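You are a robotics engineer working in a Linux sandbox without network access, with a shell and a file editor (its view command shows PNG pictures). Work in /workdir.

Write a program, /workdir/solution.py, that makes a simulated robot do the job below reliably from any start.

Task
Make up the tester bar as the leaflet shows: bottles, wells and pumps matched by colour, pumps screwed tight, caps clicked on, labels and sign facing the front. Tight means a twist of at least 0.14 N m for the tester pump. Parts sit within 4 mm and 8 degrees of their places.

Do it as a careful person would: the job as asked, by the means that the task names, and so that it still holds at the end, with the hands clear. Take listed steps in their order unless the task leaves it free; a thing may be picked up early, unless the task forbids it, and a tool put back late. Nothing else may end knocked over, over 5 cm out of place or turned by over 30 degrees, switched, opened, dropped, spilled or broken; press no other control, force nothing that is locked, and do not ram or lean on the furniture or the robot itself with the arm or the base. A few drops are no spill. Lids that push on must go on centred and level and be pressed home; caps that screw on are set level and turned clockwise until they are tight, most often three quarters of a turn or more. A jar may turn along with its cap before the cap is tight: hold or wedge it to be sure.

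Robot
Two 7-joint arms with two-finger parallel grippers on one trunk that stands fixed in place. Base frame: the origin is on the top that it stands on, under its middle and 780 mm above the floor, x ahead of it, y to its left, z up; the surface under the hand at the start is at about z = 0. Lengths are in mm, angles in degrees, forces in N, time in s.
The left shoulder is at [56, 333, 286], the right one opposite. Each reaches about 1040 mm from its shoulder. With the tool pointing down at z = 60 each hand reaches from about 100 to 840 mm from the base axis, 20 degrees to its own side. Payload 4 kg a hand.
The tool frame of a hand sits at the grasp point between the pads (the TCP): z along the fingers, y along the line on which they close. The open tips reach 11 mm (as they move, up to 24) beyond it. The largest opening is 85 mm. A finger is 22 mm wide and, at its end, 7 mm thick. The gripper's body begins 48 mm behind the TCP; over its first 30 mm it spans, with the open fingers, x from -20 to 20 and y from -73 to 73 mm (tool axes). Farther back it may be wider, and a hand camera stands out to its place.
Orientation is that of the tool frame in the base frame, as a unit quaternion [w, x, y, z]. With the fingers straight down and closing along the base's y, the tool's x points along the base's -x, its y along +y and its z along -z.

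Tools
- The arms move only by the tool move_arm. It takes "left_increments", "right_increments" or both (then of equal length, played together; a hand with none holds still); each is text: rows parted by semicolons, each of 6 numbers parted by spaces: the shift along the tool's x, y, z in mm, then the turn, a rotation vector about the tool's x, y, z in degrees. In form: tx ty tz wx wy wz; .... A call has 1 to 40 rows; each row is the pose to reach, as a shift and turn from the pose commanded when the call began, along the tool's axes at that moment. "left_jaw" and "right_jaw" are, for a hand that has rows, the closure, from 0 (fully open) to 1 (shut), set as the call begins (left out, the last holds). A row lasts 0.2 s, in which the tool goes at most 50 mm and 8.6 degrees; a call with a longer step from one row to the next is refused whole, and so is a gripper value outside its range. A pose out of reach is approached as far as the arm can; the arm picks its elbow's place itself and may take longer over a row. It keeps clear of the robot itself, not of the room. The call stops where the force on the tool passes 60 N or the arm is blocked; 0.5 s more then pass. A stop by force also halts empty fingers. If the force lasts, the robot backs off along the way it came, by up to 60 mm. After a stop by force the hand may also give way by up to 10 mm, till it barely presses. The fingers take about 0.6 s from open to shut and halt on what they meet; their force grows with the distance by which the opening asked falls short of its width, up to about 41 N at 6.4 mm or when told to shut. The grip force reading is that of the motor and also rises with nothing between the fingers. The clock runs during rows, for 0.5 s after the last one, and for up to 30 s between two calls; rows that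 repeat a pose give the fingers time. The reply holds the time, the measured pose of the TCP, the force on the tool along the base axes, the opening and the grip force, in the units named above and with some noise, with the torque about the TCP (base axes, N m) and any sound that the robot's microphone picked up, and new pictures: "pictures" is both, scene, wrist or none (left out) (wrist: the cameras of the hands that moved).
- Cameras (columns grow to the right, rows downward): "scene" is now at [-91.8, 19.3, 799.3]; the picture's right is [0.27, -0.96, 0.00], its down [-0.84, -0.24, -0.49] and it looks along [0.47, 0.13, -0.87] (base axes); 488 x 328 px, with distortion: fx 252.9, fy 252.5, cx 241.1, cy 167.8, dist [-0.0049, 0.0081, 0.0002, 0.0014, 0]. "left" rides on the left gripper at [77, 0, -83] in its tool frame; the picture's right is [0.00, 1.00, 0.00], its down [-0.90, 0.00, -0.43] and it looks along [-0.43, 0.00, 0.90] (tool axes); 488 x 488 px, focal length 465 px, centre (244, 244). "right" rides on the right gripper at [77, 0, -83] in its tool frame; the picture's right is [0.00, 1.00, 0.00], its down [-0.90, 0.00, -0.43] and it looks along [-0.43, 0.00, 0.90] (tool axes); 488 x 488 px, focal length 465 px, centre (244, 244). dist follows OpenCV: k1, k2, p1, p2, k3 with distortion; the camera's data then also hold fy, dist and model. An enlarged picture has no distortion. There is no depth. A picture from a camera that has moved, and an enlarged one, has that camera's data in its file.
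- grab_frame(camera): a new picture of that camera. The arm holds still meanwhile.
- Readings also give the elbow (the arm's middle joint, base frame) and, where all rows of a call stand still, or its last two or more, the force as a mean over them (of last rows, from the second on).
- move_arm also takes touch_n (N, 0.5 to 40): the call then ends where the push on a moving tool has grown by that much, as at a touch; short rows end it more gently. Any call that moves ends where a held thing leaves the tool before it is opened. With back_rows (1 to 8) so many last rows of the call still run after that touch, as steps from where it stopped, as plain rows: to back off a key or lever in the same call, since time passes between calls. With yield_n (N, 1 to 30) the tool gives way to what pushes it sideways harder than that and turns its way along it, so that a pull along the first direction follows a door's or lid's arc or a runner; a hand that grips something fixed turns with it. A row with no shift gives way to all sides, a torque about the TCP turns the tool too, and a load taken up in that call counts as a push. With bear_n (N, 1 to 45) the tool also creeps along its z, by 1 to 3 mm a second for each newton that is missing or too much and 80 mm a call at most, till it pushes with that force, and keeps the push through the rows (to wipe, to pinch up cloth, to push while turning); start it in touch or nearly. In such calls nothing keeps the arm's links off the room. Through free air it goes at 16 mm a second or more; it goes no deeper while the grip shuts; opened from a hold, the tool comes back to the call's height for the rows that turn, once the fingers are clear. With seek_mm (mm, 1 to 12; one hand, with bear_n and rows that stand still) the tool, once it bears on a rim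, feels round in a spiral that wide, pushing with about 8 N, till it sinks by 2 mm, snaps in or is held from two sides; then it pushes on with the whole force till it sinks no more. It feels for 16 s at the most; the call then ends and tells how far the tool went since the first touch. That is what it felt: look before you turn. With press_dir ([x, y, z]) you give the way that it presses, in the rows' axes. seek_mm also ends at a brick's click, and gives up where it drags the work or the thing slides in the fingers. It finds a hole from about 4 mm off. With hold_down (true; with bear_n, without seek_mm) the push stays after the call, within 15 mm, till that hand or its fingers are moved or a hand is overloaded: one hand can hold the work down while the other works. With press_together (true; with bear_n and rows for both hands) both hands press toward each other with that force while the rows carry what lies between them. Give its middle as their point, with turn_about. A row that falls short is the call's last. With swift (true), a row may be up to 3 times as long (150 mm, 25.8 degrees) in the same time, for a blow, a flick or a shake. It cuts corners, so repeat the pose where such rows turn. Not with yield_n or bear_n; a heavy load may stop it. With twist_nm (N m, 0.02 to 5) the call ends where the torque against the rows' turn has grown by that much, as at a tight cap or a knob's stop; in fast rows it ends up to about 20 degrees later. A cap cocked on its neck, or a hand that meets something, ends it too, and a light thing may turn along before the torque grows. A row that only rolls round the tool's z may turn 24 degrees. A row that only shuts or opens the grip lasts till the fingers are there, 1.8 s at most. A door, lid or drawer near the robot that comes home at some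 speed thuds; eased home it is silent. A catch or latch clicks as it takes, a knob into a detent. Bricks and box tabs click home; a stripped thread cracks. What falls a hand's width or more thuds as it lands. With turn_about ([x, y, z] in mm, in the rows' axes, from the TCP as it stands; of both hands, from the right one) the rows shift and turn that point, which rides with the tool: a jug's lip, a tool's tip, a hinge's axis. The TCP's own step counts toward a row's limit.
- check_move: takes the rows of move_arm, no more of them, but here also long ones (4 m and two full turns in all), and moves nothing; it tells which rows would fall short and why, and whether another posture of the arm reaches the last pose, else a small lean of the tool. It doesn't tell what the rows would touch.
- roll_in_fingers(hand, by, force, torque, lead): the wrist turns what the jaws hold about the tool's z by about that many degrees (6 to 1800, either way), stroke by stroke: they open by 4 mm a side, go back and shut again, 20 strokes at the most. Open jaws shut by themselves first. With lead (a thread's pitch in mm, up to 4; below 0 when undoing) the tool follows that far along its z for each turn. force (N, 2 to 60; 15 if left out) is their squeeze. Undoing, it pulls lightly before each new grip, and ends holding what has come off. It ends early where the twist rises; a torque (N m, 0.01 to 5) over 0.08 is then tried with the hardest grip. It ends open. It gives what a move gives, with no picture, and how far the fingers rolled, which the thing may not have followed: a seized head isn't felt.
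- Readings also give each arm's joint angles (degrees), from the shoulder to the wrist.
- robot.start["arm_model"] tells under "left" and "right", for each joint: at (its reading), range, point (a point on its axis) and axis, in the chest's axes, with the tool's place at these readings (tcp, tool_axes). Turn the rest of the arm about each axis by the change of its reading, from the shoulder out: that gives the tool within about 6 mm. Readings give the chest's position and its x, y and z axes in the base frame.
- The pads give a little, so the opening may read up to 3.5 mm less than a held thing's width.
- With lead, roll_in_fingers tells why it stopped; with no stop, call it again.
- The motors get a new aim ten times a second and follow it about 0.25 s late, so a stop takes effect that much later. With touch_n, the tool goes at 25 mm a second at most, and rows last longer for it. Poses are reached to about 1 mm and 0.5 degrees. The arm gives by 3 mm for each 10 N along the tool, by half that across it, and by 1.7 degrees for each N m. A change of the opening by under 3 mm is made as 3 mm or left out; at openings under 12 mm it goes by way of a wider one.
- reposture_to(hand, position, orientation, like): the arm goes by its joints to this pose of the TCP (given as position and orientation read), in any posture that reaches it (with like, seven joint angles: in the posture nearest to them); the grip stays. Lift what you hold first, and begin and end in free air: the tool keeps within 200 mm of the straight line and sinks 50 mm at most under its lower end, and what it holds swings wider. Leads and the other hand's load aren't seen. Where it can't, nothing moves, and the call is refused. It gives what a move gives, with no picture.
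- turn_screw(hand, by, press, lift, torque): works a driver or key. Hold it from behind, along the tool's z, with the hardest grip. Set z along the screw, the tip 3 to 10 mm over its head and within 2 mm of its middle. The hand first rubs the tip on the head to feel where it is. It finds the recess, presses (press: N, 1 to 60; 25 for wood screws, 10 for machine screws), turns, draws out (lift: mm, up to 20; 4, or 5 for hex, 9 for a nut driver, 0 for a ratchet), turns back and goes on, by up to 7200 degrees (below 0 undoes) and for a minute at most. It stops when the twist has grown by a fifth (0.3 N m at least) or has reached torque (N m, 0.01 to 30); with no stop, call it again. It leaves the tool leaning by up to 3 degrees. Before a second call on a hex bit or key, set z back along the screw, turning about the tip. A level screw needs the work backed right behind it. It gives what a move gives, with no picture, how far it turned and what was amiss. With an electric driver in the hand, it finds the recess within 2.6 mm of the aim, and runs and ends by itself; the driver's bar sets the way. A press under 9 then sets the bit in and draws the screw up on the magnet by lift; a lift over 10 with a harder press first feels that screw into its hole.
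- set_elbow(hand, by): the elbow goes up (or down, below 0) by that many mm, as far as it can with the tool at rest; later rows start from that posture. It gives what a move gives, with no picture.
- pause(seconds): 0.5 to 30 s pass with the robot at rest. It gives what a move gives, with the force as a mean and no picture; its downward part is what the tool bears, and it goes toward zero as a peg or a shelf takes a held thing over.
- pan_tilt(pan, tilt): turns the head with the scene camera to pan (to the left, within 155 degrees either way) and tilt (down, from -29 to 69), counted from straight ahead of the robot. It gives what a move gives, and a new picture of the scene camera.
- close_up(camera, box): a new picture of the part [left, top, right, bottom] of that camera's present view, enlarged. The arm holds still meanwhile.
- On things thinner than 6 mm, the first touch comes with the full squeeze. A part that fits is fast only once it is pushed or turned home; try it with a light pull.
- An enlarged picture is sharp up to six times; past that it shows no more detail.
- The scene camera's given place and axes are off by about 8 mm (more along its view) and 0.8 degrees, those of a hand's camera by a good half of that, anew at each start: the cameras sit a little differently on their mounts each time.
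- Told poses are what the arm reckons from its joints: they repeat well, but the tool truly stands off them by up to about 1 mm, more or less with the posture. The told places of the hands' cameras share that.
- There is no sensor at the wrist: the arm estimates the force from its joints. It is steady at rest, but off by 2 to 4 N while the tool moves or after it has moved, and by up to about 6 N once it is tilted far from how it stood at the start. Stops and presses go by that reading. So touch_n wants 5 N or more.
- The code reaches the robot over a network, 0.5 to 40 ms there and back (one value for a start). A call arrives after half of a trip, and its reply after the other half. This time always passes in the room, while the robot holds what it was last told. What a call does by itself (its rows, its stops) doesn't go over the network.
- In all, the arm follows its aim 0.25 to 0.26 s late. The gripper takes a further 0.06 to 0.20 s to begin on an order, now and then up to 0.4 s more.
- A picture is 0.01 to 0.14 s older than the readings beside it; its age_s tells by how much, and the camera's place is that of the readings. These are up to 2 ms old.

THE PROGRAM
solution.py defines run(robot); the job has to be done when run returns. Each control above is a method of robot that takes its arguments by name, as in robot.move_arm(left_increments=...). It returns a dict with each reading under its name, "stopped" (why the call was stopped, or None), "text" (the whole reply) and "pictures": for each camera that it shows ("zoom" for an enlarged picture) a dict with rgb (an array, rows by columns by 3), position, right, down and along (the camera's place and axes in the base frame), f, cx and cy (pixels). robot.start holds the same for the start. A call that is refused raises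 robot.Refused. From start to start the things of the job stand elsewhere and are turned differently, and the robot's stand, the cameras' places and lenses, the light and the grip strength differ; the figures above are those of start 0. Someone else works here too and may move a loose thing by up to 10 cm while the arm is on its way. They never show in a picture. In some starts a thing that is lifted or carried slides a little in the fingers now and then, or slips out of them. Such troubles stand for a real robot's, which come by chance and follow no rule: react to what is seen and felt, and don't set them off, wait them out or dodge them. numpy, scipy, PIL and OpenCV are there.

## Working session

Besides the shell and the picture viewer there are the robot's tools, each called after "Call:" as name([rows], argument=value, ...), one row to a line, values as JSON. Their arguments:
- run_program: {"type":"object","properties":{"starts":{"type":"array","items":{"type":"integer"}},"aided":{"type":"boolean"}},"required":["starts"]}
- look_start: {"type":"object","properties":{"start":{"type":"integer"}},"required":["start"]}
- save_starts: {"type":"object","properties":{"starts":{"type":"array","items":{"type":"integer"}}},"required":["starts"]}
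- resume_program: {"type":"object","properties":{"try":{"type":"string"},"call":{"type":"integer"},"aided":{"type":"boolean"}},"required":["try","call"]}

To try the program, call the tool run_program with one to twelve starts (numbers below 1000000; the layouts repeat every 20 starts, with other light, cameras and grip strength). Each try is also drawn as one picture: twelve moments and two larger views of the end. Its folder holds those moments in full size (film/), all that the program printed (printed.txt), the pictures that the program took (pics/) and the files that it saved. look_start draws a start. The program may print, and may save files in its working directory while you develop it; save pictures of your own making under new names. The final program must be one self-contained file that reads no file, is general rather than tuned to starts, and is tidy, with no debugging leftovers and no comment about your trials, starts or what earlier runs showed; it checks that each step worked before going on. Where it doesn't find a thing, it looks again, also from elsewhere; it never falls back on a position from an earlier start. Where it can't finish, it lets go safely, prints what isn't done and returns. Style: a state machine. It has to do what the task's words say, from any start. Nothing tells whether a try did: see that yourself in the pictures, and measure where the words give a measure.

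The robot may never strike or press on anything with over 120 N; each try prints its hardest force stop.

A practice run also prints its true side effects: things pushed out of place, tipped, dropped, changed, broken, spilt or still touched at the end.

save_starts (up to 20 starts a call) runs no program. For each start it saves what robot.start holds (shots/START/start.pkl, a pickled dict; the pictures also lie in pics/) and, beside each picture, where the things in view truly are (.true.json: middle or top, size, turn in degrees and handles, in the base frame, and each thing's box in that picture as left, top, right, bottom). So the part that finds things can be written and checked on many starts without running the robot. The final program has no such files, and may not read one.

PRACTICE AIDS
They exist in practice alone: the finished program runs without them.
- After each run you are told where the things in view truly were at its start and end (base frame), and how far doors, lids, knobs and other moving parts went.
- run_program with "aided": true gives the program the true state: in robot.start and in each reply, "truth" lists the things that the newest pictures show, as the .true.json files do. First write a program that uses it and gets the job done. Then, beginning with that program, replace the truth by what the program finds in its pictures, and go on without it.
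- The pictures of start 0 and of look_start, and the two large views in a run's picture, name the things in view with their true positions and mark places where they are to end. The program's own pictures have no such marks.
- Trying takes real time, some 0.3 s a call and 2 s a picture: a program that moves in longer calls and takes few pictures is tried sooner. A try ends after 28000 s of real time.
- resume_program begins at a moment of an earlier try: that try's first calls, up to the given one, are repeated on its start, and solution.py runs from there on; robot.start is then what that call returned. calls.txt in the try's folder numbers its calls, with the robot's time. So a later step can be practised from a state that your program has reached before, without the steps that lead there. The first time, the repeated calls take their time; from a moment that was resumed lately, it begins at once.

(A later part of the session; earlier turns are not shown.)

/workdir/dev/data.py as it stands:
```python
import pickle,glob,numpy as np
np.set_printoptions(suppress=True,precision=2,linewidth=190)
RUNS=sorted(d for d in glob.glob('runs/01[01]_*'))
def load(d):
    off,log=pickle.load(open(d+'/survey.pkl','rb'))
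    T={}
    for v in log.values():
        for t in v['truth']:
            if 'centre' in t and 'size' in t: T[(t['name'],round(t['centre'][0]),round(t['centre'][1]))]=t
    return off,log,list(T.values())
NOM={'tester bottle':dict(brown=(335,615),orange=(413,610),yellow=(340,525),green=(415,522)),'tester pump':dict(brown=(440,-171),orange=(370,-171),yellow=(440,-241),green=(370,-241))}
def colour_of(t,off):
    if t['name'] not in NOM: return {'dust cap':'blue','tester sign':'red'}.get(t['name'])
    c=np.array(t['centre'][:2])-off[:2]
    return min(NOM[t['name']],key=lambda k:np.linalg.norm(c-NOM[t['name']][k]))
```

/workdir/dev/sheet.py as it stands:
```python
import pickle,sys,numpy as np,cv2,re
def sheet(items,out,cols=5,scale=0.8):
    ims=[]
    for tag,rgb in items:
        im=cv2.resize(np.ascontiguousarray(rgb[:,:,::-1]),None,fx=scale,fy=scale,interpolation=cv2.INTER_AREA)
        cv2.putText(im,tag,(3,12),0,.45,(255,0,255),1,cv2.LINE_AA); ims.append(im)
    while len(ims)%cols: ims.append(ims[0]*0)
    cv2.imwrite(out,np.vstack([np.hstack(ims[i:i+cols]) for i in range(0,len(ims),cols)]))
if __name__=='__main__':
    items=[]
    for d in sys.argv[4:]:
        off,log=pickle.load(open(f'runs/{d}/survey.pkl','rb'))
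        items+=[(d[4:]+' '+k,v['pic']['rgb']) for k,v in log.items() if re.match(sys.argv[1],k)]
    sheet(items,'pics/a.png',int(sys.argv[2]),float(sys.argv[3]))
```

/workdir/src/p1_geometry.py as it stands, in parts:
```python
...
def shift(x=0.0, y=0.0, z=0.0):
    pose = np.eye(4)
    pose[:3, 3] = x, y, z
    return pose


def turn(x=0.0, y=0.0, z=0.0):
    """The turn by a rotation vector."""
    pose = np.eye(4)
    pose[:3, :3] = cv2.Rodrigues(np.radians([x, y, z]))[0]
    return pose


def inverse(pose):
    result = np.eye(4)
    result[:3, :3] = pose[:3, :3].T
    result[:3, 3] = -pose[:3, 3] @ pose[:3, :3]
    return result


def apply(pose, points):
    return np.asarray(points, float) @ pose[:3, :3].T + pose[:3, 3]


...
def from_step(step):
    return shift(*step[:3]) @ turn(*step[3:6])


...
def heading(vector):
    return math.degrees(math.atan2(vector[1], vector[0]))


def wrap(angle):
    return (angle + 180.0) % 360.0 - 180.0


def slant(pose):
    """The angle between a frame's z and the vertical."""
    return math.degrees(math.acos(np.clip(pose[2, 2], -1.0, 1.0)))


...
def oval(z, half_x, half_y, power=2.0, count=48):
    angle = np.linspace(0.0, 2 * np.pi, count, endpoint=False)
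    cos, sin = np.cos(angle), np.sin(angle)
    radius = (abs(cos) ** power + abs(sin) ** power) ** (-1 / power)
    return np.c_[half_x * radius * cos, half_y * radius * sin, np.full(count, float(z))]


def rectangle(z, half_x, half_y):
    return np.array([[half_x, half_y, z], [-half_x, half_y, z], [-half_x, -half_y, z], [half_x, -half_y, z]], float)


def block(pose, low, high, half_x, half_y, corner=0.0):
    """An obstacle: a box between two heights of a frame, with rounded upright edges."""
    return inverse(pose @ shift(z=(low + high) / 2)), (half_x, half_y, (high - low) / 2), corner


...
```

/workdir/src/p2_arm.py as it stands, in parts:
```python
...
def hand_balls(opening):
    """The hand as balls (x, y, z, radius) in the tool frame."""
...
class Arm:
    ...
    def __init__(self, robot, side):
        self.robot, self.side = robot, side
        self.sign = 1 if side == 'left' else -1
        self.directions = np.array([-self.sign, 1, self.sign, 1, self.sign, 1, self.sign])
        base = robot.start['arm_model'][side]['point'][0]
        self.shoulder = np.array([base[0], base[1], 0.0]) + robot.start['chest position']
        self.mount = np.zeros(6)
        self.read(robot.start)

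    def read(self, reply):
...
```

```bash
cd /workdir && cat > src/p3_shapes.py <<'E'


# ---------------------------------------------------------------- the things

@dataclass
class Shape:
    """What a thing looks like and how much room it takes.

    solids: convex pieces (corners, paint) from the foot up; the paint None stands for the thing's own colour.
    rims: sharp edges (corners, paint, whether it bounds a hole, whether it faces up or down).
    blocks: (low, high, half_x, half_y, corner) for keeping clear of it.
    rests: the poses that it takes on a level top at the origin, the upright one first.
    """
    solids: list
    rims: list
    blocks: list
    rests: list
    round: bool = False
    yaw_step: float = 15.0

    def __post_init__(self):
        self.middle = np.array([0.0, 0.0, (max(self.blocks[0][0], 0) + self.blocks[-1][1]) / 2])
        balls = []
        for low, high, half_x, half_y, _ in self.blocks:
            radius = min(half_x, half_y, (high - low) / 2)
            spans = ((radius - half_x, half_x - radius), (radius - half_y, half_y - radius), (low + radius, high - radius))
            axes = [np.linspace(a, b, 1 + math.ceil((b - a) / 10)) for a, b in spans]
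            balls += [(*place, radius + 2) for place in itertools.product(*axes)]
        self.balls = np.array(balls)

    def blocks_at(self, pose):
        return [block(pose, *sizes) for sizes in self.blocks]


def stack(*rings):
    return np.vstack([oval(*ring) for ring in rings])


def lying(middle, height, pitch=90.0):
    return shift(z=height) @ turn(y=pitch) @ shift(z=-middle)


OVAL = 2.58
BOTTLE_HEIGHT, WELL_DEPTH, WELL_PITCH, BAR_HEIGHT = 116.0, 26.0, 78.0, 42.0
SLOT_AHEAD, SLOT_DEPTH = 55.0, 11.0
TUBE_LENGTH = 85.0

BOTTLE = Shape(
    solids=[(stack((1, 16, 24, OVAL), (89, 16, 24, OVAL), (95, 14.2, 19.5, 2.3), (101, 11, 11.5)), None),
            (stack((102, 10.9, 10.9), (116, 10.5, 10.5)), None)],
    rims=[(oval(116, 10.5, 10.5), None, False, 1), (oval(116, 8.75, 8.75), None, True, 1)],
    blocks=[(0, 94, 16, 24, 12), (94, 101, 14, 19, 13), (101, 116, 11.3, 11.3, 11.3)],
    rests=[np.eye(4), lying(58, 16)])
PUMP = Shape(
    solids=[(stack((0, 15.2, 15.2), (18, 15.2, 15.2)), None), (stack((18, 10.3, 10.3), (28, 10.3, 10.3)), 'white'),
            (stack((32, 8.5, 8.5), (46, 8.5, 8.5)), 'white')],
    rims=[],
    blocks=[(-TUBE_LENGTH, 0, 2.5, 2.5, 2.5), (0, 18, 15.3, 15.3, 15.3), (18, 46, 10.3, 10.3, 10.3)],
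    rests=[np.eye(4), lying(23, 18.6, 81.0), lying(23, 11.9, 98.5)], round=True)
CAP = Shape(
    solids=[(stack((0, 13, 13), (32.5, 13, 13), (34, 11.7, 11.7)), None)],
    rims=[], blocks=[(0, 34, 13, 13, 13)],
    rests=[np.eye(4), lying(17, 13)], round=True)
SIGN = Shape(
    solids=[(np.vstack([rectangle(0, 2, 75), rectangle(42, 2, 75)]), None)],
    rims=[], blocks=[(0, 42, 2, 75, 0)],
    rests=[np.eye(4), lying(21, 2)], yaw_step=4.0)
WELL = Shape(
    solids=[],
    rims=[(oval(WELL_DEPTH, 20.8, 28.8, OVAL), None, False, 1), (oval(WELL_DEPTH, 18.25, 26.25, OVAL), None, True, 1)],
    blocks=[(0, WELL_DEPTH, 21, 29, 15)], rests=[np.eye(4)])
SLOT = Shape(
    solids=[],
    rims=[(rectangle(SLOT_DEPTH, 5.4, 78.75), None, False, 1), (rectangle(SLOT_DEPTH, 3.9, 77.25), None, True, 1)],
    blocks=[(0, SLOT_DEPTH, 5.5, 79, 0)], rests=[np.eye(4)])
E
cat > src/p4_vision.py <<'E'


# ---------------------------------------------------------------- seeing

# Each paint as ranges of log(red / green) and log(green / blue), with the softness of their ends.
PAINTS = {
    'brown': ((0.09, 0.33), (0.21, 0.80), 0.05),
    'orange': ((0.40, 2.0), (0.24, 4.0), 0.10),
    'yellow': ((0.16, 0.38), (0.72, 4.0), 0.08),
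    'green': ((-4.0, -0.25), (0.14, 4.0), 0.10),
    'red': ((0.35, 4.0), (-0.4, 0.2), 0.10),
    'blue': ((-0.17, -0.045), (-0.14, 0.01), 0.04),
    'white': ((-0.05, 0.06), (-0.06, 0.07), 0.05),
}
COLOURS = ('brown', 'orange', 'yellow', 'green')
PALE = ('blue', 'white')


def sample(image, pixels):
    """The image's values at pixel places of any shape."""
    grid = np.asarray(pixels - 0.5, np.float32).reshape(len(pixels), -1, 2)
    values = cv2.remap(image, grid, None, cv2.INTER_LINEAR, borderMode=cv2.BORDER_REPLICATE)
    return values.reshape(pixels.shape[:-1] + image.shape[2:])


def convex_outline(pixels):
    return cv2.convexHull(pixels.astype(np.float32), returnPoints=False)[:, 0]


def inside(polygon, pixels, margin):
    """Which pixels lie within `margin` of a convex polygon."""
    sides = np.roll(polygon, -1, 0) - polygon
    outward = sides[:, ::-1] * [1, -1] / (np.linalg.norm(sides, axis=1)[:, None] + 1e-9)
    return (pixels @ outward.T - (polygon * outward).sum(1)).max(1) < margin


class View:
    """A picture of a hand's camera, with the place that it was taken from."""

    def __init__(self, arm, picture):
        self.arm, self.tool = arm, arm.pose
        self.told = shift(*picture['position'])
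        axes = np.array([picture['right'], picture['down'], picture['along']], float).T
        self.told[:3, :3] = Rotation.from_matrix(axes).as_matrix()
        self.focal, self.centre = picture['f'], np.array([picture['cx'], picture['cy']])
        self.rgb = cv2.GaussianBlur(np.asarray(picture['rgb'], np.float32), (0, 0), 0.8)
        self.fingers = np.zeros(self.rgb.shape[:2], np.uint8)
        balls = hand_balls(arm.opening)
        balls = balls[balls[:, 2] > -60]
        centres = apply(self.tool, balls[:, :3])
        for centre, pixel, radius in zip(centres, self.project(centres), balls[:, 3]):
            cv2.circle(self.fingers, tuple(int(v) for v in pixel), int((radius + 2.5) * self.scale(centre)), 1, -1)
        self.maps = {}

    @property
    def camera(self):
        return self.told @ from_step(self.arm.mount)

    def project(self, points, camera=None):
        local = apply(inverse(self.camera if camera is None else camera), points)
        return local[..., :2] / np.maximum(local[..., 2:], 5.0) * self.focal + self.centre

    def scale(self, point):
        """Pixels to a millimetre at a point."""
        return self.focal / max(apply(inverse(self.camera), point)[2], 5.0)

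    def on_level(self, pixel, height):
        """The point at a height that a pixel shows."""
        camera = self.camera
        ray = camera[:3, :3] @ np.r_[(np.asarray(pixel) - self.centre) / self.focal, 1.0]
        return camera[:3, 3] + ray * (height - camera[2, 3]) / min(ray[2], -0.1)

    def shows(self, pixels, hidden=None, border=4):
        """Which pixels lie in the picture and aren't covered."""
        hidden = self.fingers if hidden is None else hidden
        size = np.array(hidden.shape[::-1])
        column, row = np.clip(pixels, 0, size - 1).astype(int).T
        return ((pixels > border) & (pixels < size - border)).all(-1) & (hidden[row, column] == 0)

    def covered_by(self, things):
        """The part of the picture that the fingers and some things (shape, pose) cover."""
        hidden = self.fingers.copy()
        for shape, pose in things:
            for corners, _ in shape.solids:
                pixels = np.clip(self.project(apply(pose, corners)), -3000, 3000)
                polygon = pixels[convex_outline(pixels)].astype(np.int32)
                cv2.fillConvexPoly(hidden, polygon, 1)
                cv2.polylines(hidden, [polygon], True, 1, 5)
        return hidden

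    def chroma(self):
        logs = np.log(self.rgb / self.arm.white + 12.0)
        return logs[..., 0] - logs[..., 1], logs[..., 1] - logs[..., 2]

    def likeness(self, paint):
        """How much each pixel looks like a paint, from 0 to 1. A pale one has to outshine what is around it."""
        key = (paint, tuple(self.arm.white))
        if key not in self.maps:
            *ranges, softness = PAINTS[paint]
            likeness = np.ones(self.rgb.shape[:2], np.float32)
            for values, (low, high) in zip(self.chroma(), ranges):
                likeness *= np.clip(np.minimum(values - low, high - values) / softness + 0.5, 0, 1)
            if paint in PALE:
                light = self.rgb[..., 1] * (cv2.blur(likeness, (3, 3)) > 0.3)
                size = int(np.clip(42 * self.focal / max(self.told[2, 3] - 30, 100), 20, 160))
                around = cv2.morphologyEx(light, cv2.MORPH_OPEN, np.ones((size, size), np.uint8))
                floor = np.maximum(around, 0.55 * np.median(self.rgb[..., 1]))
                likeness *= np.clip((light / floor - 1.1) / 0.25, 0, 1)
            self.maps[key] = likeness
        return self.maps[key]

    def edge_field(self):
        """The direction of the edges as a vector of twice their angle, of length near 1 where they are clear."""
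        if 'edges' not in self.maps:
            logs = np.log(self.rgb + 25.0)
            across, down = cv2.Sobel(logs, -1, 1, 0) / 8, cv2.Sobel(logs, -1, 0, 1) / 8
            xx, yy, xy = (cv2.GaussianBlur((a * b).sum(2), (0, 0), 1.0)
                          for a, b in ((across, across), (down, down), (across, down)))
            self.maps['edges'] = np.dstack([xx - yy, 2 * xy]) / (xx + yy + 0.035 ** 2)[..., None]
        return self.maps['edges']


class Outline:
    """The edges that a thing shows in a view: points in its frame, their pixels, normals and paints."""

    def __init__(self, view, shape, colour, pose, hidden=None, spacing=4.0):
        self.view = view
        camera = inverse(pose) @ view.camera
        eye = camera[2, 3]
        loops = []
        for corners, paint in shape.solids:
            pixels = view.project(corners, camera)
            order = convex_outline(pixels)
            loops.append((corners[order], pixels[order], paint or colour, 1.0))
        bodies = [(corners[:, 2].mean(), pixels, paint) for corners, pixels, paint, _ in loops]
        for corners, paint, hole, facing in shape.rims:
            if (eye - corners[0, 2]) * facing > 10:
                pixels = view.project(corners, camera)
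                order = convex_outline(pixels)
                loops.append((corners[order], pixels[order], paint or colour, -1.0 if hole else 1.0))
        points, normals, paints = [np.zeros((0, 3))], [np.zeros((0, 2))], []
        for index, (corners, pixels, paint, sense) in enumerate(loops):
            sides = np.roll(pixels, -1, 0) - pixels
            lengths = np.linalg.norm(sides, axis=1) + 1e-9
            ends = np.cumsum(lengths)
            count = int(np.clip(ends[-1] / spacing, 8, 160))
            along = (np.arange(count) + 0.5) * ends[-1] / count
            side = np.searchsorted(ends, along)
            share = (1 - (ends[side] - along) / lengths[side])[:, None]
            places = pixels[side] + sides[side] * share
            keep = view.shows(places, hidden)
            for other, (level, polygon, other_paint) in enumerate(bodies if index < len(bodies) else []):
                if other != index and (other_paint == paint or abs(level - eye) < abs(bodies[index][0] - eye)):
                    keep &= ~inside(polygon, places, 0.5)
            points.append((corners[side] + (np.roll(corners, -1, 0) - corners)[side] * share)[keep])
            normals.append((sides[side, ::-1] * [sense, -sense] / lengths[side, None])[keep])
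            paints += [paint] * int(keep.sum())
        self.points, self.normals, self.paints = np.vstack(points), np.vstack(normals), np.array(paints)
        self.pixels = view.project(self.points, camera)
        self.scale = view.scale(apply(pose, shape.middle))

    def painted(self, places):
        """The likeness to each point's own paint at pixel places, one row to a point."""
        result = np.zeros(places.shape[:-1], np.float32)
        for paint in set(self.paints):
            chosen = self.paints == paint
            result[chosen] = sample(self.view.likeness(paint), places[chosen])
        return result

    def agreement(self, offsets):
        """For each offset in pixels: how well the edges are there, the paint within them, and the paint without."""
        places = self.pixels[:, None] + offsets
        step = self.normals[:, None] * max(1.3, 1.2 * self.scale)
        across, down = self.normals.T
        doubled = np.c_[across ** 2 - down ** 2, 2 * across * down]
        edges = (sample(self.view.edge_field(), places) * doubled[:, None]).sum(2).mean(0)
        return edges, self.painted(places - step).mean(0), self.painted(places + 2 * step).mean(0)

    def merit(self, offsets=np.zeros((1, 2))):
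        if len(self.points) < 12:
            return np.zeros(len(offsets))
        edges, within, without = self.agreement(offsets)
        return 0.55 * edges + 0.45 * within - 0.15 * without

    def find_edges(self, reach):
        """Where the picture's edges lie along the normals, within `reach` pixels, and how clear each is."""
        step = max(0.5, reach / 24)
        offsets = np.arange(-math.ceil(reach / step) - 2, math.ceil(reach / step) + 3) * step
        places = self.pixels[:, None] + self.normals[:, None] * offsets[:, None]
        tangents = self.normals[:, None, ::-1] * [1, -1]
        profile = sum(sample(self.view.rgb, places + tangents * k) for k in (-1.2, 0, 1.2)) / 3
        slope = np.linalg.norm(profile[:, 2:] - profile[:, :-2], axis=2) / (2 * step)
        places, offsets, side = places[:, 1:-1], offsets[1:-1], self.normals[:, None] * 2.0
        fitting = np.clip(0.6 + self.painted(places - side) - 0.7 * self.painted(places + side), 0.15, None)
        peaks = (slope[:, 1:-1] >= slope[:, :-2]) & (slope[:, 1:-1] >= slope[:, 2:])
        worth = (np.sqrt(slope) * fitting * np.exp(-0.5 * (offsets / reach) ** 2))[:, 1:-1] * peaks
        rows, best = np.arange(len(slope)), worth.argmax(1) + 1
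        before, peak, after = (slope[rows, best + k] for k in (-1, 0, 1))
        found = offsets[best] + step * np.clip(0.5 * (before - after) / np.minimum(before - 2 * peak + after, -1e-6), -1, 1)
        return self.pixels + self.normals * found[:, None], peaks.any(1) * np.clip((peak - 1.5) / 4, 0, 1)


def fit(pieces, pose, slack, views, reach, hidden=None, mount_slack=None):
    """Moves a pose until the outlines of its pieces (shape, colour, place) lie on the edges of the views.

    `slack` tells how far the pose may be off along and about the axes of a frame: (frame, six spreads).
    `reach` is how far to look for the edges at first, in mm. With `mount_slack`, the place of the views' camera
    on its hand is corrected too. Each view may be a little off by itself, and its edges a little wide or narrow.
    """
    frame, spreads = slack
    arm, local = views[0].arm, inverse(frame) @ pose
    spreads = np.r_[spreads, np.full(6, 1e-4) if mount_slack is None else mount_slack, [0.3, 0.3, 0.4] * len(views)]
    spreads = np.maximum(spreads, 1e-4)
    state = np.zeros(len(spreads))
    mount = np.zeros(6) if mount_slack is not None else arm.mount
    state[6:12] = arm.mount - mount
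    nudges = np.eye(6) * 0.01
    for stage_reach in reach * np.array([1.0, 0.7, 0.45, 0.3, 0.2]):
        seen = []
        for index, view in enumerate(views):
            for shape, colour, place in pieces:
                outline = Outline(view, shape, colour, pose @ place, None if hidden is None else hidden[index])
                if len(outline.points) > 3:
                    pixels = max(1.6, stage_reach * outline.scale)
                    seen.append((index, outline, apply(local @ place, outline.points), *outline.find_edges(pixels), pixels))
        for _ in range(4):
            normal, pull = np.diag(spreads ** -2.0), state * spreads ** -2.0
            for index, outline, points, edges, clearness, pixels in seen:
                view, own = views[index], slice(12 + 3 * index, 15 + 3 * index)

                def miss(motion, correction):
                    camera = view.told @ from_step(view.arm.mount if mount_slack is None else correction)
                    return ((view.project(apply(frame @ from_step(motion), points), camera) - edges) * outline.normals).sum(1)

                slopes = np.zeros((len(points), len(state)))
                misses = miss(state[:6], state[6:12])
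                for k in np.flatnonzero(spreads[:12] > 1e-3):
                    nudge = np.r_[nudges[k], np.zeros(6)] if k < 6 else np.r_[np.zeros(6), nudges[k - 6]]
                    slopes[:, k] = (miss(state[:6] + nudge[:6], state[6:12] + nudge[6:]) - misses) / 0.01
                slopes[:, own] = np.c_[outline.normals * (outline.scale + 1.0), np.ones(len(points))]
                misses = misses + slopes[:, own] @ state[own]
                weights = clearness / (1 + (misses / max(0.6, 0.35 * pixels)) ** 2) ** 1.5
                normal += slopes.T @ (slopes * weights[:, None])
                pull += slopes.T @ (misses * weights)
            state -= np.linalg.solve(normal, pull)
        pose = frame @ from_step(state[:6]) @ local
        if mount_slack is not None:
            arm.mount = state[6:12].copy()
    return pose


def resting_slack(shape, pose, across, height):
    """The slack of a thing that rests on a level top."""
    yaw = 0.0 if shape.round and slant(pose) < 5 else 15.0
    return shift(*apply(pose, shape.middle)), (across, across, height, 0, 0, yaw)


def merit(view, shape, colour, pose, hidden=None):
    return float(Outline(view, shape, colour, pose, hidden).merit()[0])


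def seeds(view, paint, level, areas):
    """The middles of the patches of a paint whose area in square mm lies between two bounds, the largest first."""
    mask = ((view.likeness(paint) > 0.5) & (view.fingers == 0)).astype(np.uint8)
    mask = cv2.morphologyEx(cv2.morphologyEx(mask, cv2.MORPH_CLOSE, np.ones((3, 3))), cv2.MORPH_OPEN, np.ones((2, 2)))
    _, _, boxes, middles = cv2.connectedComponentsWithStats(mask)
    found = []
    for area, middle in zip(boxes[1:, cv2.CC_STAT_AREA], middles[1:] + 0.5):
        area /= view.scale(view.on_level(middle, level)) ** 2
        if areas[0] < area < areas[1]:
            found.append((area, middle))
    return [middle for _, middle in sorted(found, key=lambda item: -item[0])]


def match(view, shape, colour, pixel, levels, hidden=None):
    """The pose in which a shape, resting at one of the levels, best explains the picture near a pixel: (merit, pose)."""
    guesses = []
    for level, (index, rest) in itertools.product(levels, enumerate(shape.rests)):
        span = 1 if shape.round and index == 0 else 180 if index == 0 or shape in (CAP, SIGN) else 360
        middle = apply(rest, shape.middle)
        spot = view.on_level(pixel, level + middle[2])
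        steps = np.linspace(-22, 22, 23) * view.scale(spot)
        offsets = np.stack(np.meshgrid(steps, steps), -1).reshape(-1, 2)
        best = (0.0, None)
        for yaw in np.arange(0, span, shape.yaw_step):
            stance = turn(z=yaw) @ shift(*-middle) @ rest
            merits = Outline(view, shape, colour, shift(*spot) @ stance, hidden, spacing=6.0).merit(offsets)
            if merits.max() > best[0]:
                best = merits.max(), shift(*view.on_level(pixel + offsets[merits.argmax()], spot[2])) @ stance
        guesses.append(best)
    guesses.sort(key=lambda guess: -guess[0])
    results = [(0.0, None)]
    for rough, pose in guesses[:3]:
        if rough > max(0.25, 0.75 * guesses[0][0]):
            pose = fit([(shape, colour, np.eye(4))], pose, resting_slack(shape, pose, 5, 0), [view], 3.5,
                       None if hidden is None else [hidden])
            results.append((merit(view, shape, colour, pose, hidden), pose))
    return max(results, key=lambda result: result[0])
E
sed -i 's/^@dataclass$/@dataclass(eq=False)/' src/p3_shapes.py
sed -i 's/        self.mount = np.zeros(6)/        self.mount, self.white = np.zeros(6), np.ones(3, np.float32)/' src/p2_arm.py
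cat > dev/vis.py <<'E'
import sys,time; sys.path.insert(0,'dev')
from data import *
from sheet import sheet
exec(''.join(open(f).read() for f in sorted(glob.glob('src/p[1-4]*.py'))))
class FakeArm:
    def __init__(s): s.mount=np.zeros(6); s.white=np.ones(3,np.float32)
def views_of(log):
    A={'left':FakeArm(),'right':FakeArm()}; V={}
    for k,v in log.items():
        a=A[v['side']]; a.pose=v['pose']; a.opening=v['opening']; V[k]=View(a,v['pic'])
    for side,k in(('left','S_bar'),('right','S_mid')):
        px=V[k].rgb.reshape(-1,3); px=px[px.min(1)>np.percentile(px.min(1),90)]; A[side].white=np.median(px/px[:,1:2],0).astype(np.float32)
    return A,V
def draw(view,things,zoom=1,box=None):
    im=np.clip(view.rgb*1.2,0,255).astype(np.uint8)
    x0=y0=0
    if box: x0,y0,n=box; im=cv2.getRectSubPix(im,(n,n),(x0+n/2-.5,y0+n/2-.5))
    im=cv2.resize(im,None,fx=zoom,fy=zoom,interpolation=cv2.INTER_CUBIC)
    for sh,c,p in things:
        for u in (Outline(view,sh,c,p).pixels-[x0,y0])*zoom-.5: cv2.circle(im,(int(u[0]*16),int(u[1]*16)),10,(255,0,255),-1,cv2.LINE_AA,4)
    return im
def true_pose(t):
    c=t['centre']; n=t['name']
    if n=='dust cap': return shift(*c)@turn(z=t['yaw']+180)@turn(y=90)@shift(z=-17) if t['tilt']>30 else shift(c[0],c[1],8)
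    if n=='tester pump': return shift(c[0],c[1],98)
    return shift(c[0],c[1],8)@turn(z=t['yaw']-90)
SH={'tester bottle':BOTTLE,'tester pump':PUMP,'dust cap':CAP,'tester sign':SIGN}
E
cat > dev/v1.py <<'E'
from vis import *
# wells and calibration
out={}
for d in RUNS:
    off,log,T=load(d); A,V=views_of(log)
    for side,k in(('left','S_bar'),('right','S_mid')):
        v=V[k]; t0=time.time(); W={}; txt=''
        for c in COLOURS:
            R=sorted([match(v,WELL,c,s,[24]) for s in seeds(v,c,50,(150,3500))[:5]]+[(0,None)]*2,key=lambda r:-r[0])
            W[c]=R[0][1]; txt+=' %.2f/%.2f'%(R[0][0],R[1][0])
        P=np.array([W[c][:3,3] for c in COLOURS]); bar=shift(*P.mean(0))@turn(z=heading(P[0]-P[3])+90)
        pieces=[(WELL,c,shift(y=(i-1.5)*78)) for i,c in enumerate(COLOURS)]
        t1=time.time()
        vs=[v]+[V[q] for q in V if q.startswith('C_'+side)]
        for reach in (7,2): bar=fit(pieces,bar,(bar,(10,10,0.5,0.1,0.1,3)),vs,reach,mount_slack=[3,3,3,.4,.4,.4])
        print(d[9:],side,txt,len(vs),'bar',bar[:3,3]-off-[260,270,24],'%.2f'%wrap(heading(bar[:2,0])-180),'mount',A[side].mount,'%.1f %.1f s'%(t1-t0,time.time()-t1))
        out[d,side]=(A[side].mount,bar)
pickle.dump(out,open('dev/mounts.pkl','wb'))
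E
python3 dev/v1.py
```

```text
start2 left  0.85/0.83 0.79/0.25 0.71/0.41 0.91/0.35 5 bar [  8.42 -31.99   0.13] -1.08 mount [ 0.5  -3.28 -1.57 -0.47 -0.6   0.33] 0.4 0.6 s
start2 right  0.90/0.73 0.92/0.00 0.75/0.00 0.93/0.27 5 bar [-0.17 -0.39 -0.21] -0.09 mount [ 1.43  3.33  3.1  -0.09 -0.02  0.16] 0.4 0.5 s
start8 left  0.92/0.81 0.90/0.00 0.68/0.47 0.90/0.26 5 bar [ 90.82 -36.82  -0.02] 1.72 mount [ 3.21 -0.86 -0.98  0.25 -0.2   0.04] 0.3 0.5 s
start8 right  0.91/0.65 0.87/0.00 0.64/0.00 0.84/0.25 5 bar [  1.62 -41.4   -0.01] -0.68 mount [-2.94  1.95  2.87  0.39  0.63  0.16] 0.3 0.5 sTraceback (most recent call last):
  File "/workdir/dev/v1.py", line 11, in <module>
    P=np.array([W[c][:3,3] for c in COLOURS]); bar=shift(*P.mean(0))@turn(z=heading(P[0]-P[3])+90)
                ~~~~^^^^^^
TypeError: 'NoneType' object is not subscriptable
```

```bash
cd /workdir && cat > dev/v0.py <<'E'
from vis import *
items=[]
for d,ks in ((RUNS[2],('S_bar','S_left','S_right')),(RUNS[5],('S_bar','S_leaf','S_right','pump0'))):
    off,log,T=load(d); A,V=views_of(log)
    for k in ks:
        v=V[k]; im=v.rgb*0.15
        for c,rgb in dict(brown=(150,80,200),orange=(255,120,0),yellow=(255,255,0),green=(0,255,0),red=(255,0,0),blue=(0,160,255),white=(220,220,220)).items(): im=im+v.likeness(c)[...,None]*rgb
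        im[v.fingers>0]*=0.5; im[v.fingers>0,2]+=50
        items.append((d[9:]+k,np.clip(im,0,255).astype(np.uint8)))
sheet(items,'pics/a.png',4,0.9)
E
python3 dev/v0.py
```

```text
(no output)
```

View /workdir/pics/a.png

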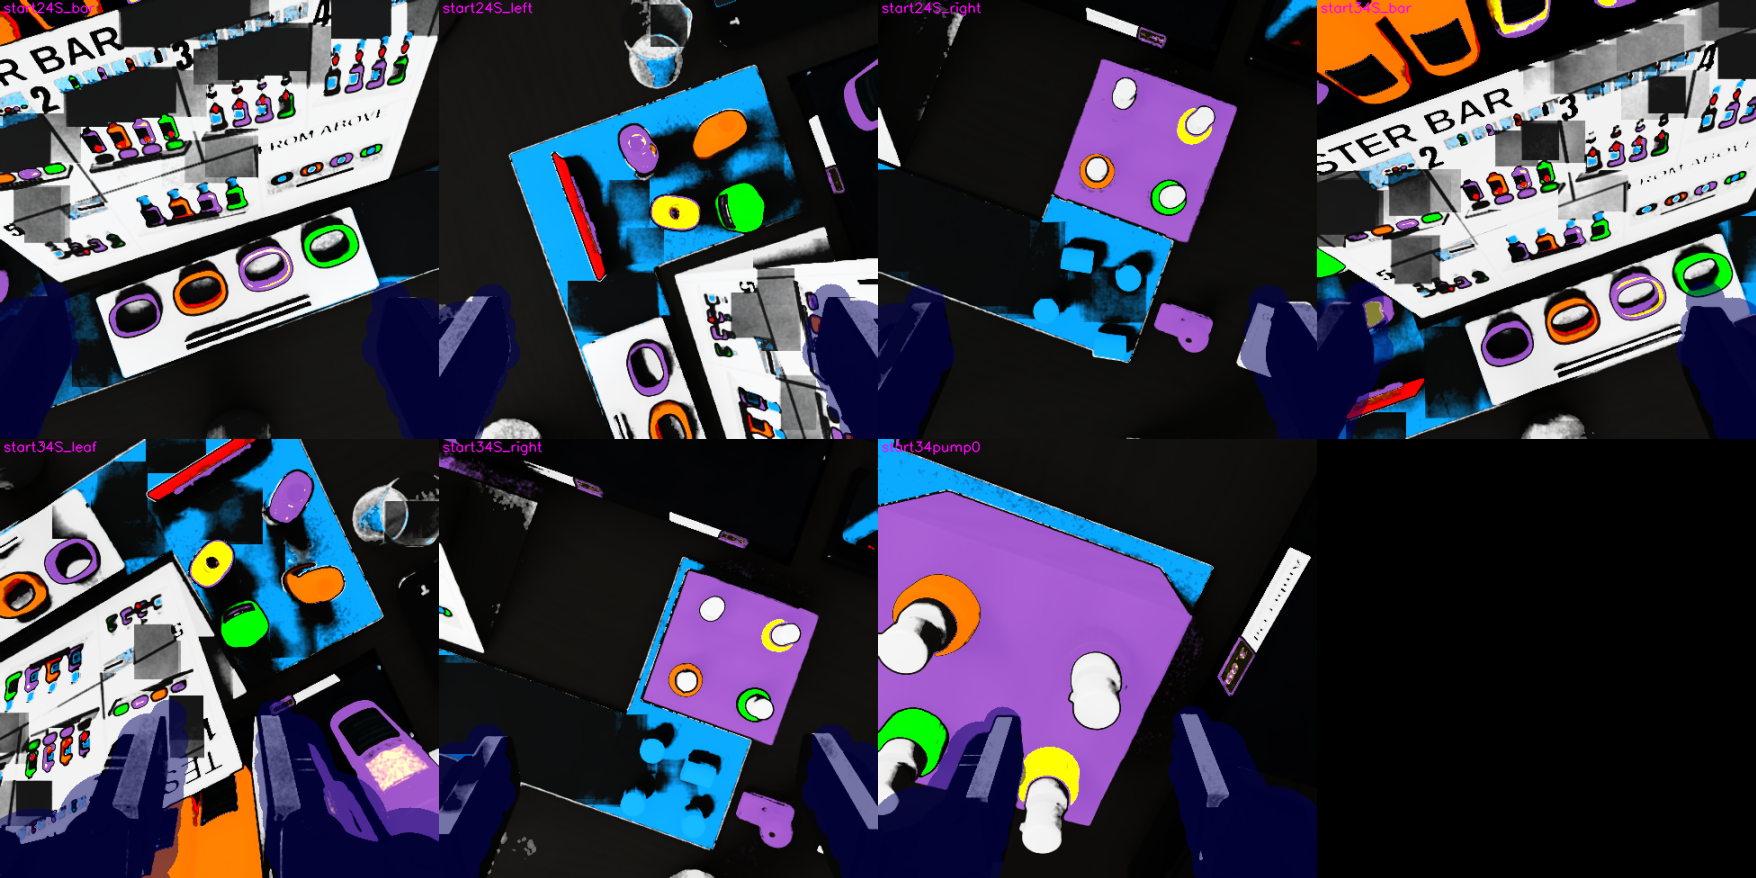

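```bash
cd /workdir && python3 - <<'E'
s=open('src/p4_vision.py').read()
a=s.index("    def chroma(self):"); b=s.index("    def edge_field")
s=s[:a]+'''    def chroma(self):
        """log(red / green) and log(green / blue) of each pixel, with the camera's cast taken out."""
        logs = np.log(self.rgb / self.arm.white + 12.0)
        return logs[..., :2] - logs[..., 1:]

    def likeness(self, paint):
        """How much each pixel looks like a paint, from 0 to 1; 'tinted' is any colour of the wells."""
        key = (paint, tuple(self.arm.white))
        if key not in self.maps:
            self.maps[key] = (np.minimum(sum(self.likeness(colour) for colour in COLOURS), 1) if paint == 'tinted'
                              else self.paint_map(paint))
        return self.maps[key]

    def paint_map(self, paint):
        *ranges, softness = PAINTS[paint]
        low, high = np.array(ranges, np.float32).T
        chroma, light = self.chroma(), self.rgb[..., 1] + 1
        likeness = np.clip(np.minimum(chroma - low, high - chroma) / softness + 0.5, 0, 1).prod(2)
        if paint == 'white':
            likeness *= np.clip(3 * light / np.median(light) - 1.5, 0, 1)
        if paint == 'blue':  # the mat has nearly the caps' hue: they are lighter and a little bluer
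            mat = (likeness > 0.5) & (self.fingers == 0)
            hue, level = -0.02, 0.65 * np.median(light)
            if mat.mean() > 0.12:
                hue, level = np.percentile(chroma[mat, 1], 60), np.percentile(light[mat], 55)
            bluer = np.clip((hue - cv2.blur(chroma[..., 1], (5, 5))) / 0.04, -1, 1.3)
            likeness *= np.clip(1.5 * (bluer + np.log(light / level) / 0.4) - 0.8, 0, 1)
        return likeness.astype(np.float32)

'''+s[b:]
s=s.replace("PALE = ('blue', 'white')\n","")
open('src/p4_vision.py','w').write(s)
E
cat > dev/v1.py <<'E'
from vis import *
out={}
for d in RUNS:
    off,log,T=load(d); A,V=views_of(log)
    for side,k in(('left','S_bar'),('right','S_mid')):
        v=V[k]; t0=time.time()
        R=sorted([match(v,WELL,'tinted',s,[24]) for s in seeds(v,'tinted',50,(200,3500))],key=lambda r:-r[0])
        txt=' '.join('%.2f'%r[0] for r in R[:6])
        P=np.array(sorted([r[1][:3,3] for r in R[:4]],key=lambda p:-p[1])); bar=shift(*P.mean(0))@turn(z=heading(P[0]-P[3])+90)
        pieces=[(WELL,'tinted',shift(y=(i-1.5)*78)) for i,c in enumerate(COLOURS)]
        t1=time.time()
        vs=[v]+[V[q] for q in V if q.startswith('C_'+side)]
        for reach in (7,2): bar=fit(pieces,bar,(bar,(10,10,0.5,0.1,0.1,3)),vs,reach,mount_slack=[3,3,3,.4,.4,.4])
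        print(d[9:],side,txt,len(vs),'bar',bar[:3,3]-off-[260,270,24],'%.2f'%wrap(heading(bar[:2,0])-180),'mount',A[side].mount,'%.1f %.1f s'%(t1-t0,time.time()-t1))
        out[d,side]=(A[side].mount,bar)
pickle.dump(out,open('dev/mounts.pkl','wb'))
E
python3 dev/v1.py
```

```text
start2 left 0.91 0.91 0.83 0.79 0.44 0.40 5 bar [3.73 3.04 0.14] -0.71 mount [-1.02 -1.52  0.18 -0.69  0.56  0.6 ] 0.4 0.6 s
start2 right 0.93 0.92 0.91 0.90 0.42 0.40 5 bar [-0.17 -0.39 -0.22] -0.09 mount [ 1.44  3.32  3.11 -0.09 -0.03  0.16] 0.4 0.6 s
start8 left 0.90 0.90 0.90 0.81 0.49 0.47 5 bar [0.04 0.51 0.07] 0.04 mount [-3.38 -0.44  5.64  0.29  0.31  0.08] 0.2 0.6 s
start8 right 0.89 0.87 0.84 0.65 0.35 0.25 5 bar [ 0.91 -0.61 -0.74] -0.21 mount [ 3.17  1.76 -6.97  0.24 -0.08 -0.44] 0.2 0.6 s
start24 left 0.92 0.90 0.90 0.81 0.58 0.55 5 bar [-0.54  0.83 -0.05] -0.08 mount [-1.42  1.18  3.72  0.2   0.02 -0.  ] 0.3 0.6 s
start24 right 0.94 0.93 0.91 0.89 0.48 0.42 5 bar [ 0.28  0.06 -0.12] 0.11 mount [-2.75  0.97  5.96  0.26 -0.14 -0.15] 0.4 0.6 s
start31 left 0.91 0.91 0.90 0.85 0.61 0.53 5 bar [ 0.9   0.47 -0.06] -0.26 mount [ 1.89  0.38 -3.84 -0.05  0.49  0.26] 0.3 0.6 s
start31 right 0.89 0.89 0.87 0.69 0.41 0.37 5 bar [-0.96 -0.18 -0.95] 0.02 mount [ -5.22   4.56 -10.59  -0.01  -0.05  -0.17] 0.3 0.6 s
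start33 left 0.89 0.89 0.85 0.77 0.48 0.30 5 bar [-0.19  0.99 -0.25] 0.12 mount [-0.69 -0.79 -2.17 -0.19  0.05  0.03] 0.2 0.6 s
start33 right 0.91 0.91 0.90 0.81 0.33 0.33 5 bar [ 0.95 -0.08 -0.78] -0.22 mount [-3.07  4.7  -7.9   0.05  0.13 -0.15] 0.3 0.6 s
start34 left 0.91 0.88 0.85 0.79 0.74 0.72 5 bar [ 78.83 -43.69   0.27] 53.42 mount [ 1.48  0.87  6.   -0.04  0.11  0.01] 0.3 0.5 s
start34 right 0.88 0.88 0.84 0.82 0.72 0.60 5 bar [ 0.76 -0.01 -0.77] -0.07 mount [-0.25 -1.04 -9.21 -0.05  0.27  0.47] 0.3 0.6 s
start39 left 0.91 0.90 0.88 0.74 0.61 0.55 5 bar [ 0.31  0.88 -0.03] -0.20 mount [ 0.47 -3.    2.81  0.17 -0.04 -0.29] 0.3 0.6 s
start39 right 0.93 0.93 0.91 0.88 0.44 0.43 5 bar [-0.11  0.29 -0.01] -0.01 mount [-7.44  2.22 -0.36  0.04  0.1  -0.09] 0.4 0.6 s
```

```bash
cd /workdir && python3 - <<'E'
s=open('src/p4_vision.py').read()
a=s.index("def fit(pieces"); b=s.index("def resting_slack")
s=s[:a]+'''def offset_grid(span, count):
    steps = np.linspace(-span, span, count)
    return np.stack(np.meshgrid(steps, steps), -1).reshape(-1, 2)


def sightings(pieces, pose, views, reach, search):
    """The edges near the outlines of pieces: (view's index, outline, points, edges, clearness, reach in pixels)."""
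    seen = []
    for index, view in enumerate(views):
        outlines = [(Outline(view, shape, colour, pose @ place), place) for shape, colour, place in pieces]
        outlines = [(outline, place) for outline, place in outlines if len(outline.points) > 3]
        offset = np.zeros(2)
        if search and outlines:
            offsets = offset_grid(search * outlines[0][0].scale, 1 + 2 * round(search * 1.3))
            offset = offsets[sum(outline.merit(offsets) * len(outline.points) for outline, _ in outlines).argmax()]
        for outline, place in outlines:
            outline.pixels += offset
            pixels = max(1.6, reach * outline.scale)
            seen.append((index, outline, apply(place, outline.points), *outline.find_edges(pixels), pixels))
    return seen


def fit(pieces, pose, slack, views, reach=2.5, search=0.0, calibrate=False):
    """Moves a pose until the outlines of its pieces (shape, colour, place) lie on the edges in the views.

    `slack` tells how far the pose may be off along and about the axes of a frame: (frame, six spreads).
    The outlines are first slid to their best place within `search` mm; edges are then sought within `reach` mm.
    With `calibrate`, the place of the views' camera on its hand is corrected too.
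    Each view may be a little off by itself, and its edges a little wide or narrow.
    """
    frame, spreads = slack
    local = inverse(frame) @ pose
    spreads = np.maximum(np.r_[spreads, MOUNT_SPREAD * calibrate, VIEW_SPREAD * len(views)], 1e-4)
    free = np.flatnonzero(spreads[:12] > 1e-3)
    state = np.zeros(len(spreads))
    state[6:12] = views[0].arm.mount * calibrate

    def misses_at(values, view, outline, points, edges):
        camera = view.told @ from_step(values[6:12]) if calibrate else view.camera
        pixels = view.project(apply(frame @ from_step(values[:6]) @ local, points), camera)
        return ((pixels - edges) * outline.normals).sum(1)

    for stage, share in enumerate((1.0, 1.0, 0.6, 0.4, 0.25)):
        seen = sightings(pieces, pose, views, reach * share, search if stage == 0 else 0)
        for step in range(4):
            normal, pull = np.diag(spreads ** -2.0), state * spreads ** -2.0
            for index, outline, points, edges, weights, pixels in seen:
                given, own = (views[index], outline, points, edges), slice(12 + 3 * index, 15 + 3 * index)
                misses = misses_at(state, *given)
                slopes = np.zeros((len(points), len(state)))
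                for k in free:
                    slopes[:, k] = (misses_at(state[:12] + 0.01 * np.eye(12)[k], *given) - misses) / 0.01
                slopes[:, own] = np.c_[outline.normals * (outline.scale + 1.0), np.ones(len(points))]
                misses += slopes[:, own] @ state[own]
                if stage or step:
                    weights = weights / (1 + (misses / max(0.6, 0.35 * pixels)) ** 2) ** 1.5
                normal += slopes.T @ (slopes * weights[:, None])
                pull += slopes.T @ (misses * weights)
            state -= np.linalg.solve(normal, pull)
        pose = frame @ from_step(state[:6]) @ local
        if calibrate:
            views[0].arm.mount = state[6:12].copy()
    return pose


'''+s[b:]
s=s.replace("COLOURS = ('brown', 'orange', 'yellow', 'green')\n","COLOURS = ('brown', 'orange', 'yellow', 'green')\nMOUNT_SPREAD = np.array([4.5, 4.5, 7.0, 0.45, 0.45, 0.45])\nVIEW_SPREAD = [0.25, 0.25, 0.4]\n")
# masks are kept on the view
s=s.replace("def shows(self, pixels, hidden=None, border=4):","def shows(self, pixels, border=4):")
s=s.replace("""        hidden = self.fingers if hidden is None else hidden
        size = np.array(hidden.shape[::-1])""","        size = np.array(self.hidden.shape[::-1])").replace("(hidden[row, column] == 0)","(self.hidden[row, column] == 0)")
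s=s.replace('''    def covered_by(self, things):
        """The part of the picture that the fingers and some things (shape, pose) cover."""
        hidden = self.fingers.copy()''','''    def cover(self, things):
        """Leaves out what the fingers and some things (shape, pose) cover."""
        self.hidden = self.fingers.copy()''').replace("""                cv2.fillConvexPoly(hidden, polygon, 1)
                cv2.polylines(hidden, [polygon], True, 1, 5)
        return hidden""","""                cv2.fillConvexPoly(self.hidden, polygon, 1)
                cv2.polylines(self.hidden, [polygon], True, 1, 5)""")
s=s.replace("        self.maps = {}\n","        self.hidden, self.maps = self.fingers, {}\n")
s=s.replace("pose, hidden=None, spacing=4.0","pose, spacing=4.0").replace("view.shows(places, hidden)","view.shows(places)")
s=s.replace("def merit(view, shape, colour, pose, hidden=None):\n    return float(Outline(view, shape, colour, pose, hidden).merit()[0])","def merit(view, shape, colour, pose):\n    return float(Outline(view, shape, colour, pose).merit()[0])")
s=s.replace("levels, hidden=None):","levels):").replace("stance, hidden, spacing","stance, spacing").replace("merit(view, shape, colour, pose, hidden)","merit(view, shape, colour, pose)")
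s=s.replace("""[view], 3.5,
                       None if hidden is None else [hidden])""","[view], 3.0)")
s=s.replace("""        steps = np.linspace(-22, 22, 23) * view.scale(spot)
        offsets = np.stack(np.meshgrid(steps, steps), -1).reshape(-1, 2)
""","        offsets = offset_grid(22 * view.scale(spot), 23)\n")
s=s.replace("(view.fingers == 0)).astype(np.uint8)","(view.hidden == 0)).astype(np.uint8)")
open('src/p4_vision.py','w').write(s)
s=open('src/p3_shapes.py').read()
s=s.replace("lying(23, 18.6, 81.0), lying(23, 11.9, 98.5)]","lying(23, 15.3)]").replace("def lying(middle, height, pitch=90.0):\n    return shift(z=height) @ turn(y=pitch)","def lying(middle, height):\n    return shift(z=height) @ turn(y=90)")
open('src/p3_shapes.py','w').write(s)
E
cat > dev/v1.py <<'E'
from vis import *
out={}
for d in RUNS:
    off,log,T=load(d); A,V=views_of(log)
    for side,k in(('left','S_bar'),('right','S_mid')):
        v=V[k]; t0=time.time()
        R=[r[1][:3,3] for r in [match(v,WELL,'tinted',s,[24]) for s in seeds(v,'tinted',50,(200,3500))] if r[0]>0.55]
        best=min(((abs(np.linalg.norm(a-b)-234)+sum(min(np.linalg.norm(c-(a+(b-a)*t)) for c in R) for t in(1/3,2/3)),a,b) for a in R for b in R if a[1]>b[1]),key=lambda r:r[0])
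        bar=shift(*(best[1]+best[2])/2)@turn(z=heading(best[1]-best[2])+90)
        pieces=[(WELL,'tinted',shift(y=(i-1.5)*78)) for i,c in enumerate(COLOURS)]
        t1=time.time()
        vs=[v]+[V[q] for q in V if q.startswith('C_'+side)]
        for search in (16,0): bar=fit(pieces,bar,(bar,(10,10,0.3,0.1,0.1,3)),vs,1.5,search,True)
        print(d[9:],side,'%.1f'%best[0],len(vs),'bar',bar[:3,3]-off-[260,270,24],'%.2f'%wrap(heading(bar[:2,0])-180),'mount',A[side].mount,'%.1f %.1f s'%(t1-t0,time.time()-t1),np.array([merit(q,WELL,'tinted',bar@pieces[3][2]) for q in vs]))
        out[d,side]=(A[side].mount,bar)
pickle.dump(out,open('dev/mounts.pkl','wb'))
E
python3 dev/v1.py
```

```text
start2 left 4.6 5 bar [ 1.61 -0.75 -0.03] -0.17 mount [1.23 4.17 3.48 0.16 0.54 0.04] 0.3 0.8 s [0.91 0.92 0.91 0.92 0.92]
start2 right 2.0 5 bar [-0.1  -0.42 -0.08] -0.08 mount [ 1.46  3.39  2.99 -0.08 -0.03  0.15] 0.3 0.8 s [0.93 0.9  0.86 0.91 0.9 ]
start8 left 3.7 5 bar [ 0.05  0.5  -0.08] 0.02 mount [-3.41 -0.44  5.78  0.31  0.32  0.11] 0.2 0.7 s [0.9  0.91 0.91 0.92 0.92]
start8 right 4.8 5 bar [ 0.85 -0.61 -0.16] -0.16 mount [ 3.15  2.17 -7.5   0.29 -0.07 -0.49] 0.2 0.7 s [0.91 0.9  0.82 0.91 0.9 ]
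start24 left 2.1 5 bar [-0.59  0.82 -0.09] -0.08 mount [-1.41  1.19  3.74  0.21  0.02 -0.  ] 0.3 0.7 s [0.91 0.9  0.91 0.91 0.92]
start24 right 3.7 5 bar [ 0.25  0.06 -0.1 ] 0.14 mount [-2.79  1.03  5.95  0.28 -0.13 -0.18] 0.3 0.7 s [0.94 0.9  0.84 0.91 0.91]
start31 left 1.6 5 bar [ 0.15 -0.59 -0.12] -0.01 mount [ 3.18  2.42 -2.64  0.34  0.33  0.  ] 0.3 0.8 s [0.92 0.91 0.91 0.92 0.92]
start31 right 8.1 5 bar [-0.46 -0.24 -0.35] 0.33 mount [ -4.97   6.98 -10.62   0.28   0.02  -0.49] 0.2 0.7 s [0.92 0.9  0.67 0.91 0.8 ]
start33 left 4.4 5 bar [-0.28  0.97 -0.09] 0.14 mount [-0.69 -0.69 -2.31 -0.19  0.05  0.01] 0.2 0.8 s [0.9  0.9  0.9  0.91 0.91]
start33 right 6.0 5 bar [ 0.85 -0.07 -0.13] -0.16 mount [-3.15  5.19 -8.49  0.1   0.15 -0.21] 0.3 0.7 s [0.95 0.9  0.83 0.92 0.9 ]
start34 left 4.1 5 bar [-0.09 -1.74  0.07] -0.03 mount [ 2.97 -0.51  4.77  0.34 -0.19 -0.29] 0.3 0.7 s [0.88 0.91 0.91 0.91 0.92]
start34 right 7.4 5 bar [ 0.84 -0.02 -0.18] -0.09 mount [-0.22 -0.74 -9.74 -0.03  0.26  0.49] 0.3 0.7 s [0.91 0.9  0.81 0.92 0.87]
start39 left 2.0 5 bar [ 0.16  0.87 -0.09] -0.13 mount [ 0.49 -3.11  2.87  0.14 -0.04 -0.36] 0.3 0.7 s [0.9  0.89 0.9  0.9  0.91]
start39 right 0.4 5 bar [-0.24  0.32 -0.01] 0.05 mount [-7.53  2.33 -0.33  0.07  0.12 -0.15] 0.4 0.7 s [0.94 0.9  0.86 0.91 0.91]
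```

```bash
cd /workdir && cat > dev/v2.py <<'E'
from vis import *
M=pickle.load(open('dev/mounts.pkl','rb')); items=[]
for d,side in((RUNS[5],'left'),(RUNS[3],'right'),(RUNS[0],'left')):
    off,log,T=load(d); A,V=views_of(log); A[side].mount,bar=M[d,side]
    for k in V:
        if k.startswith('C_'+side):
            v=V[k]; th=[(WELL,'tinted',bar@shift(y=(i-1.5)*78)) for i in range(4)]
            c=v.project(th[3][2][:3,3]+[0,0,26]).astype(int)
            items.append((d[9:]+k,draw(v,th,2,(c[0]-100,c[1]-100,200))))
sheet(items,'pics/a.png',4,1)
E
python3 dev/v2.py
```

```text
(no output)
```

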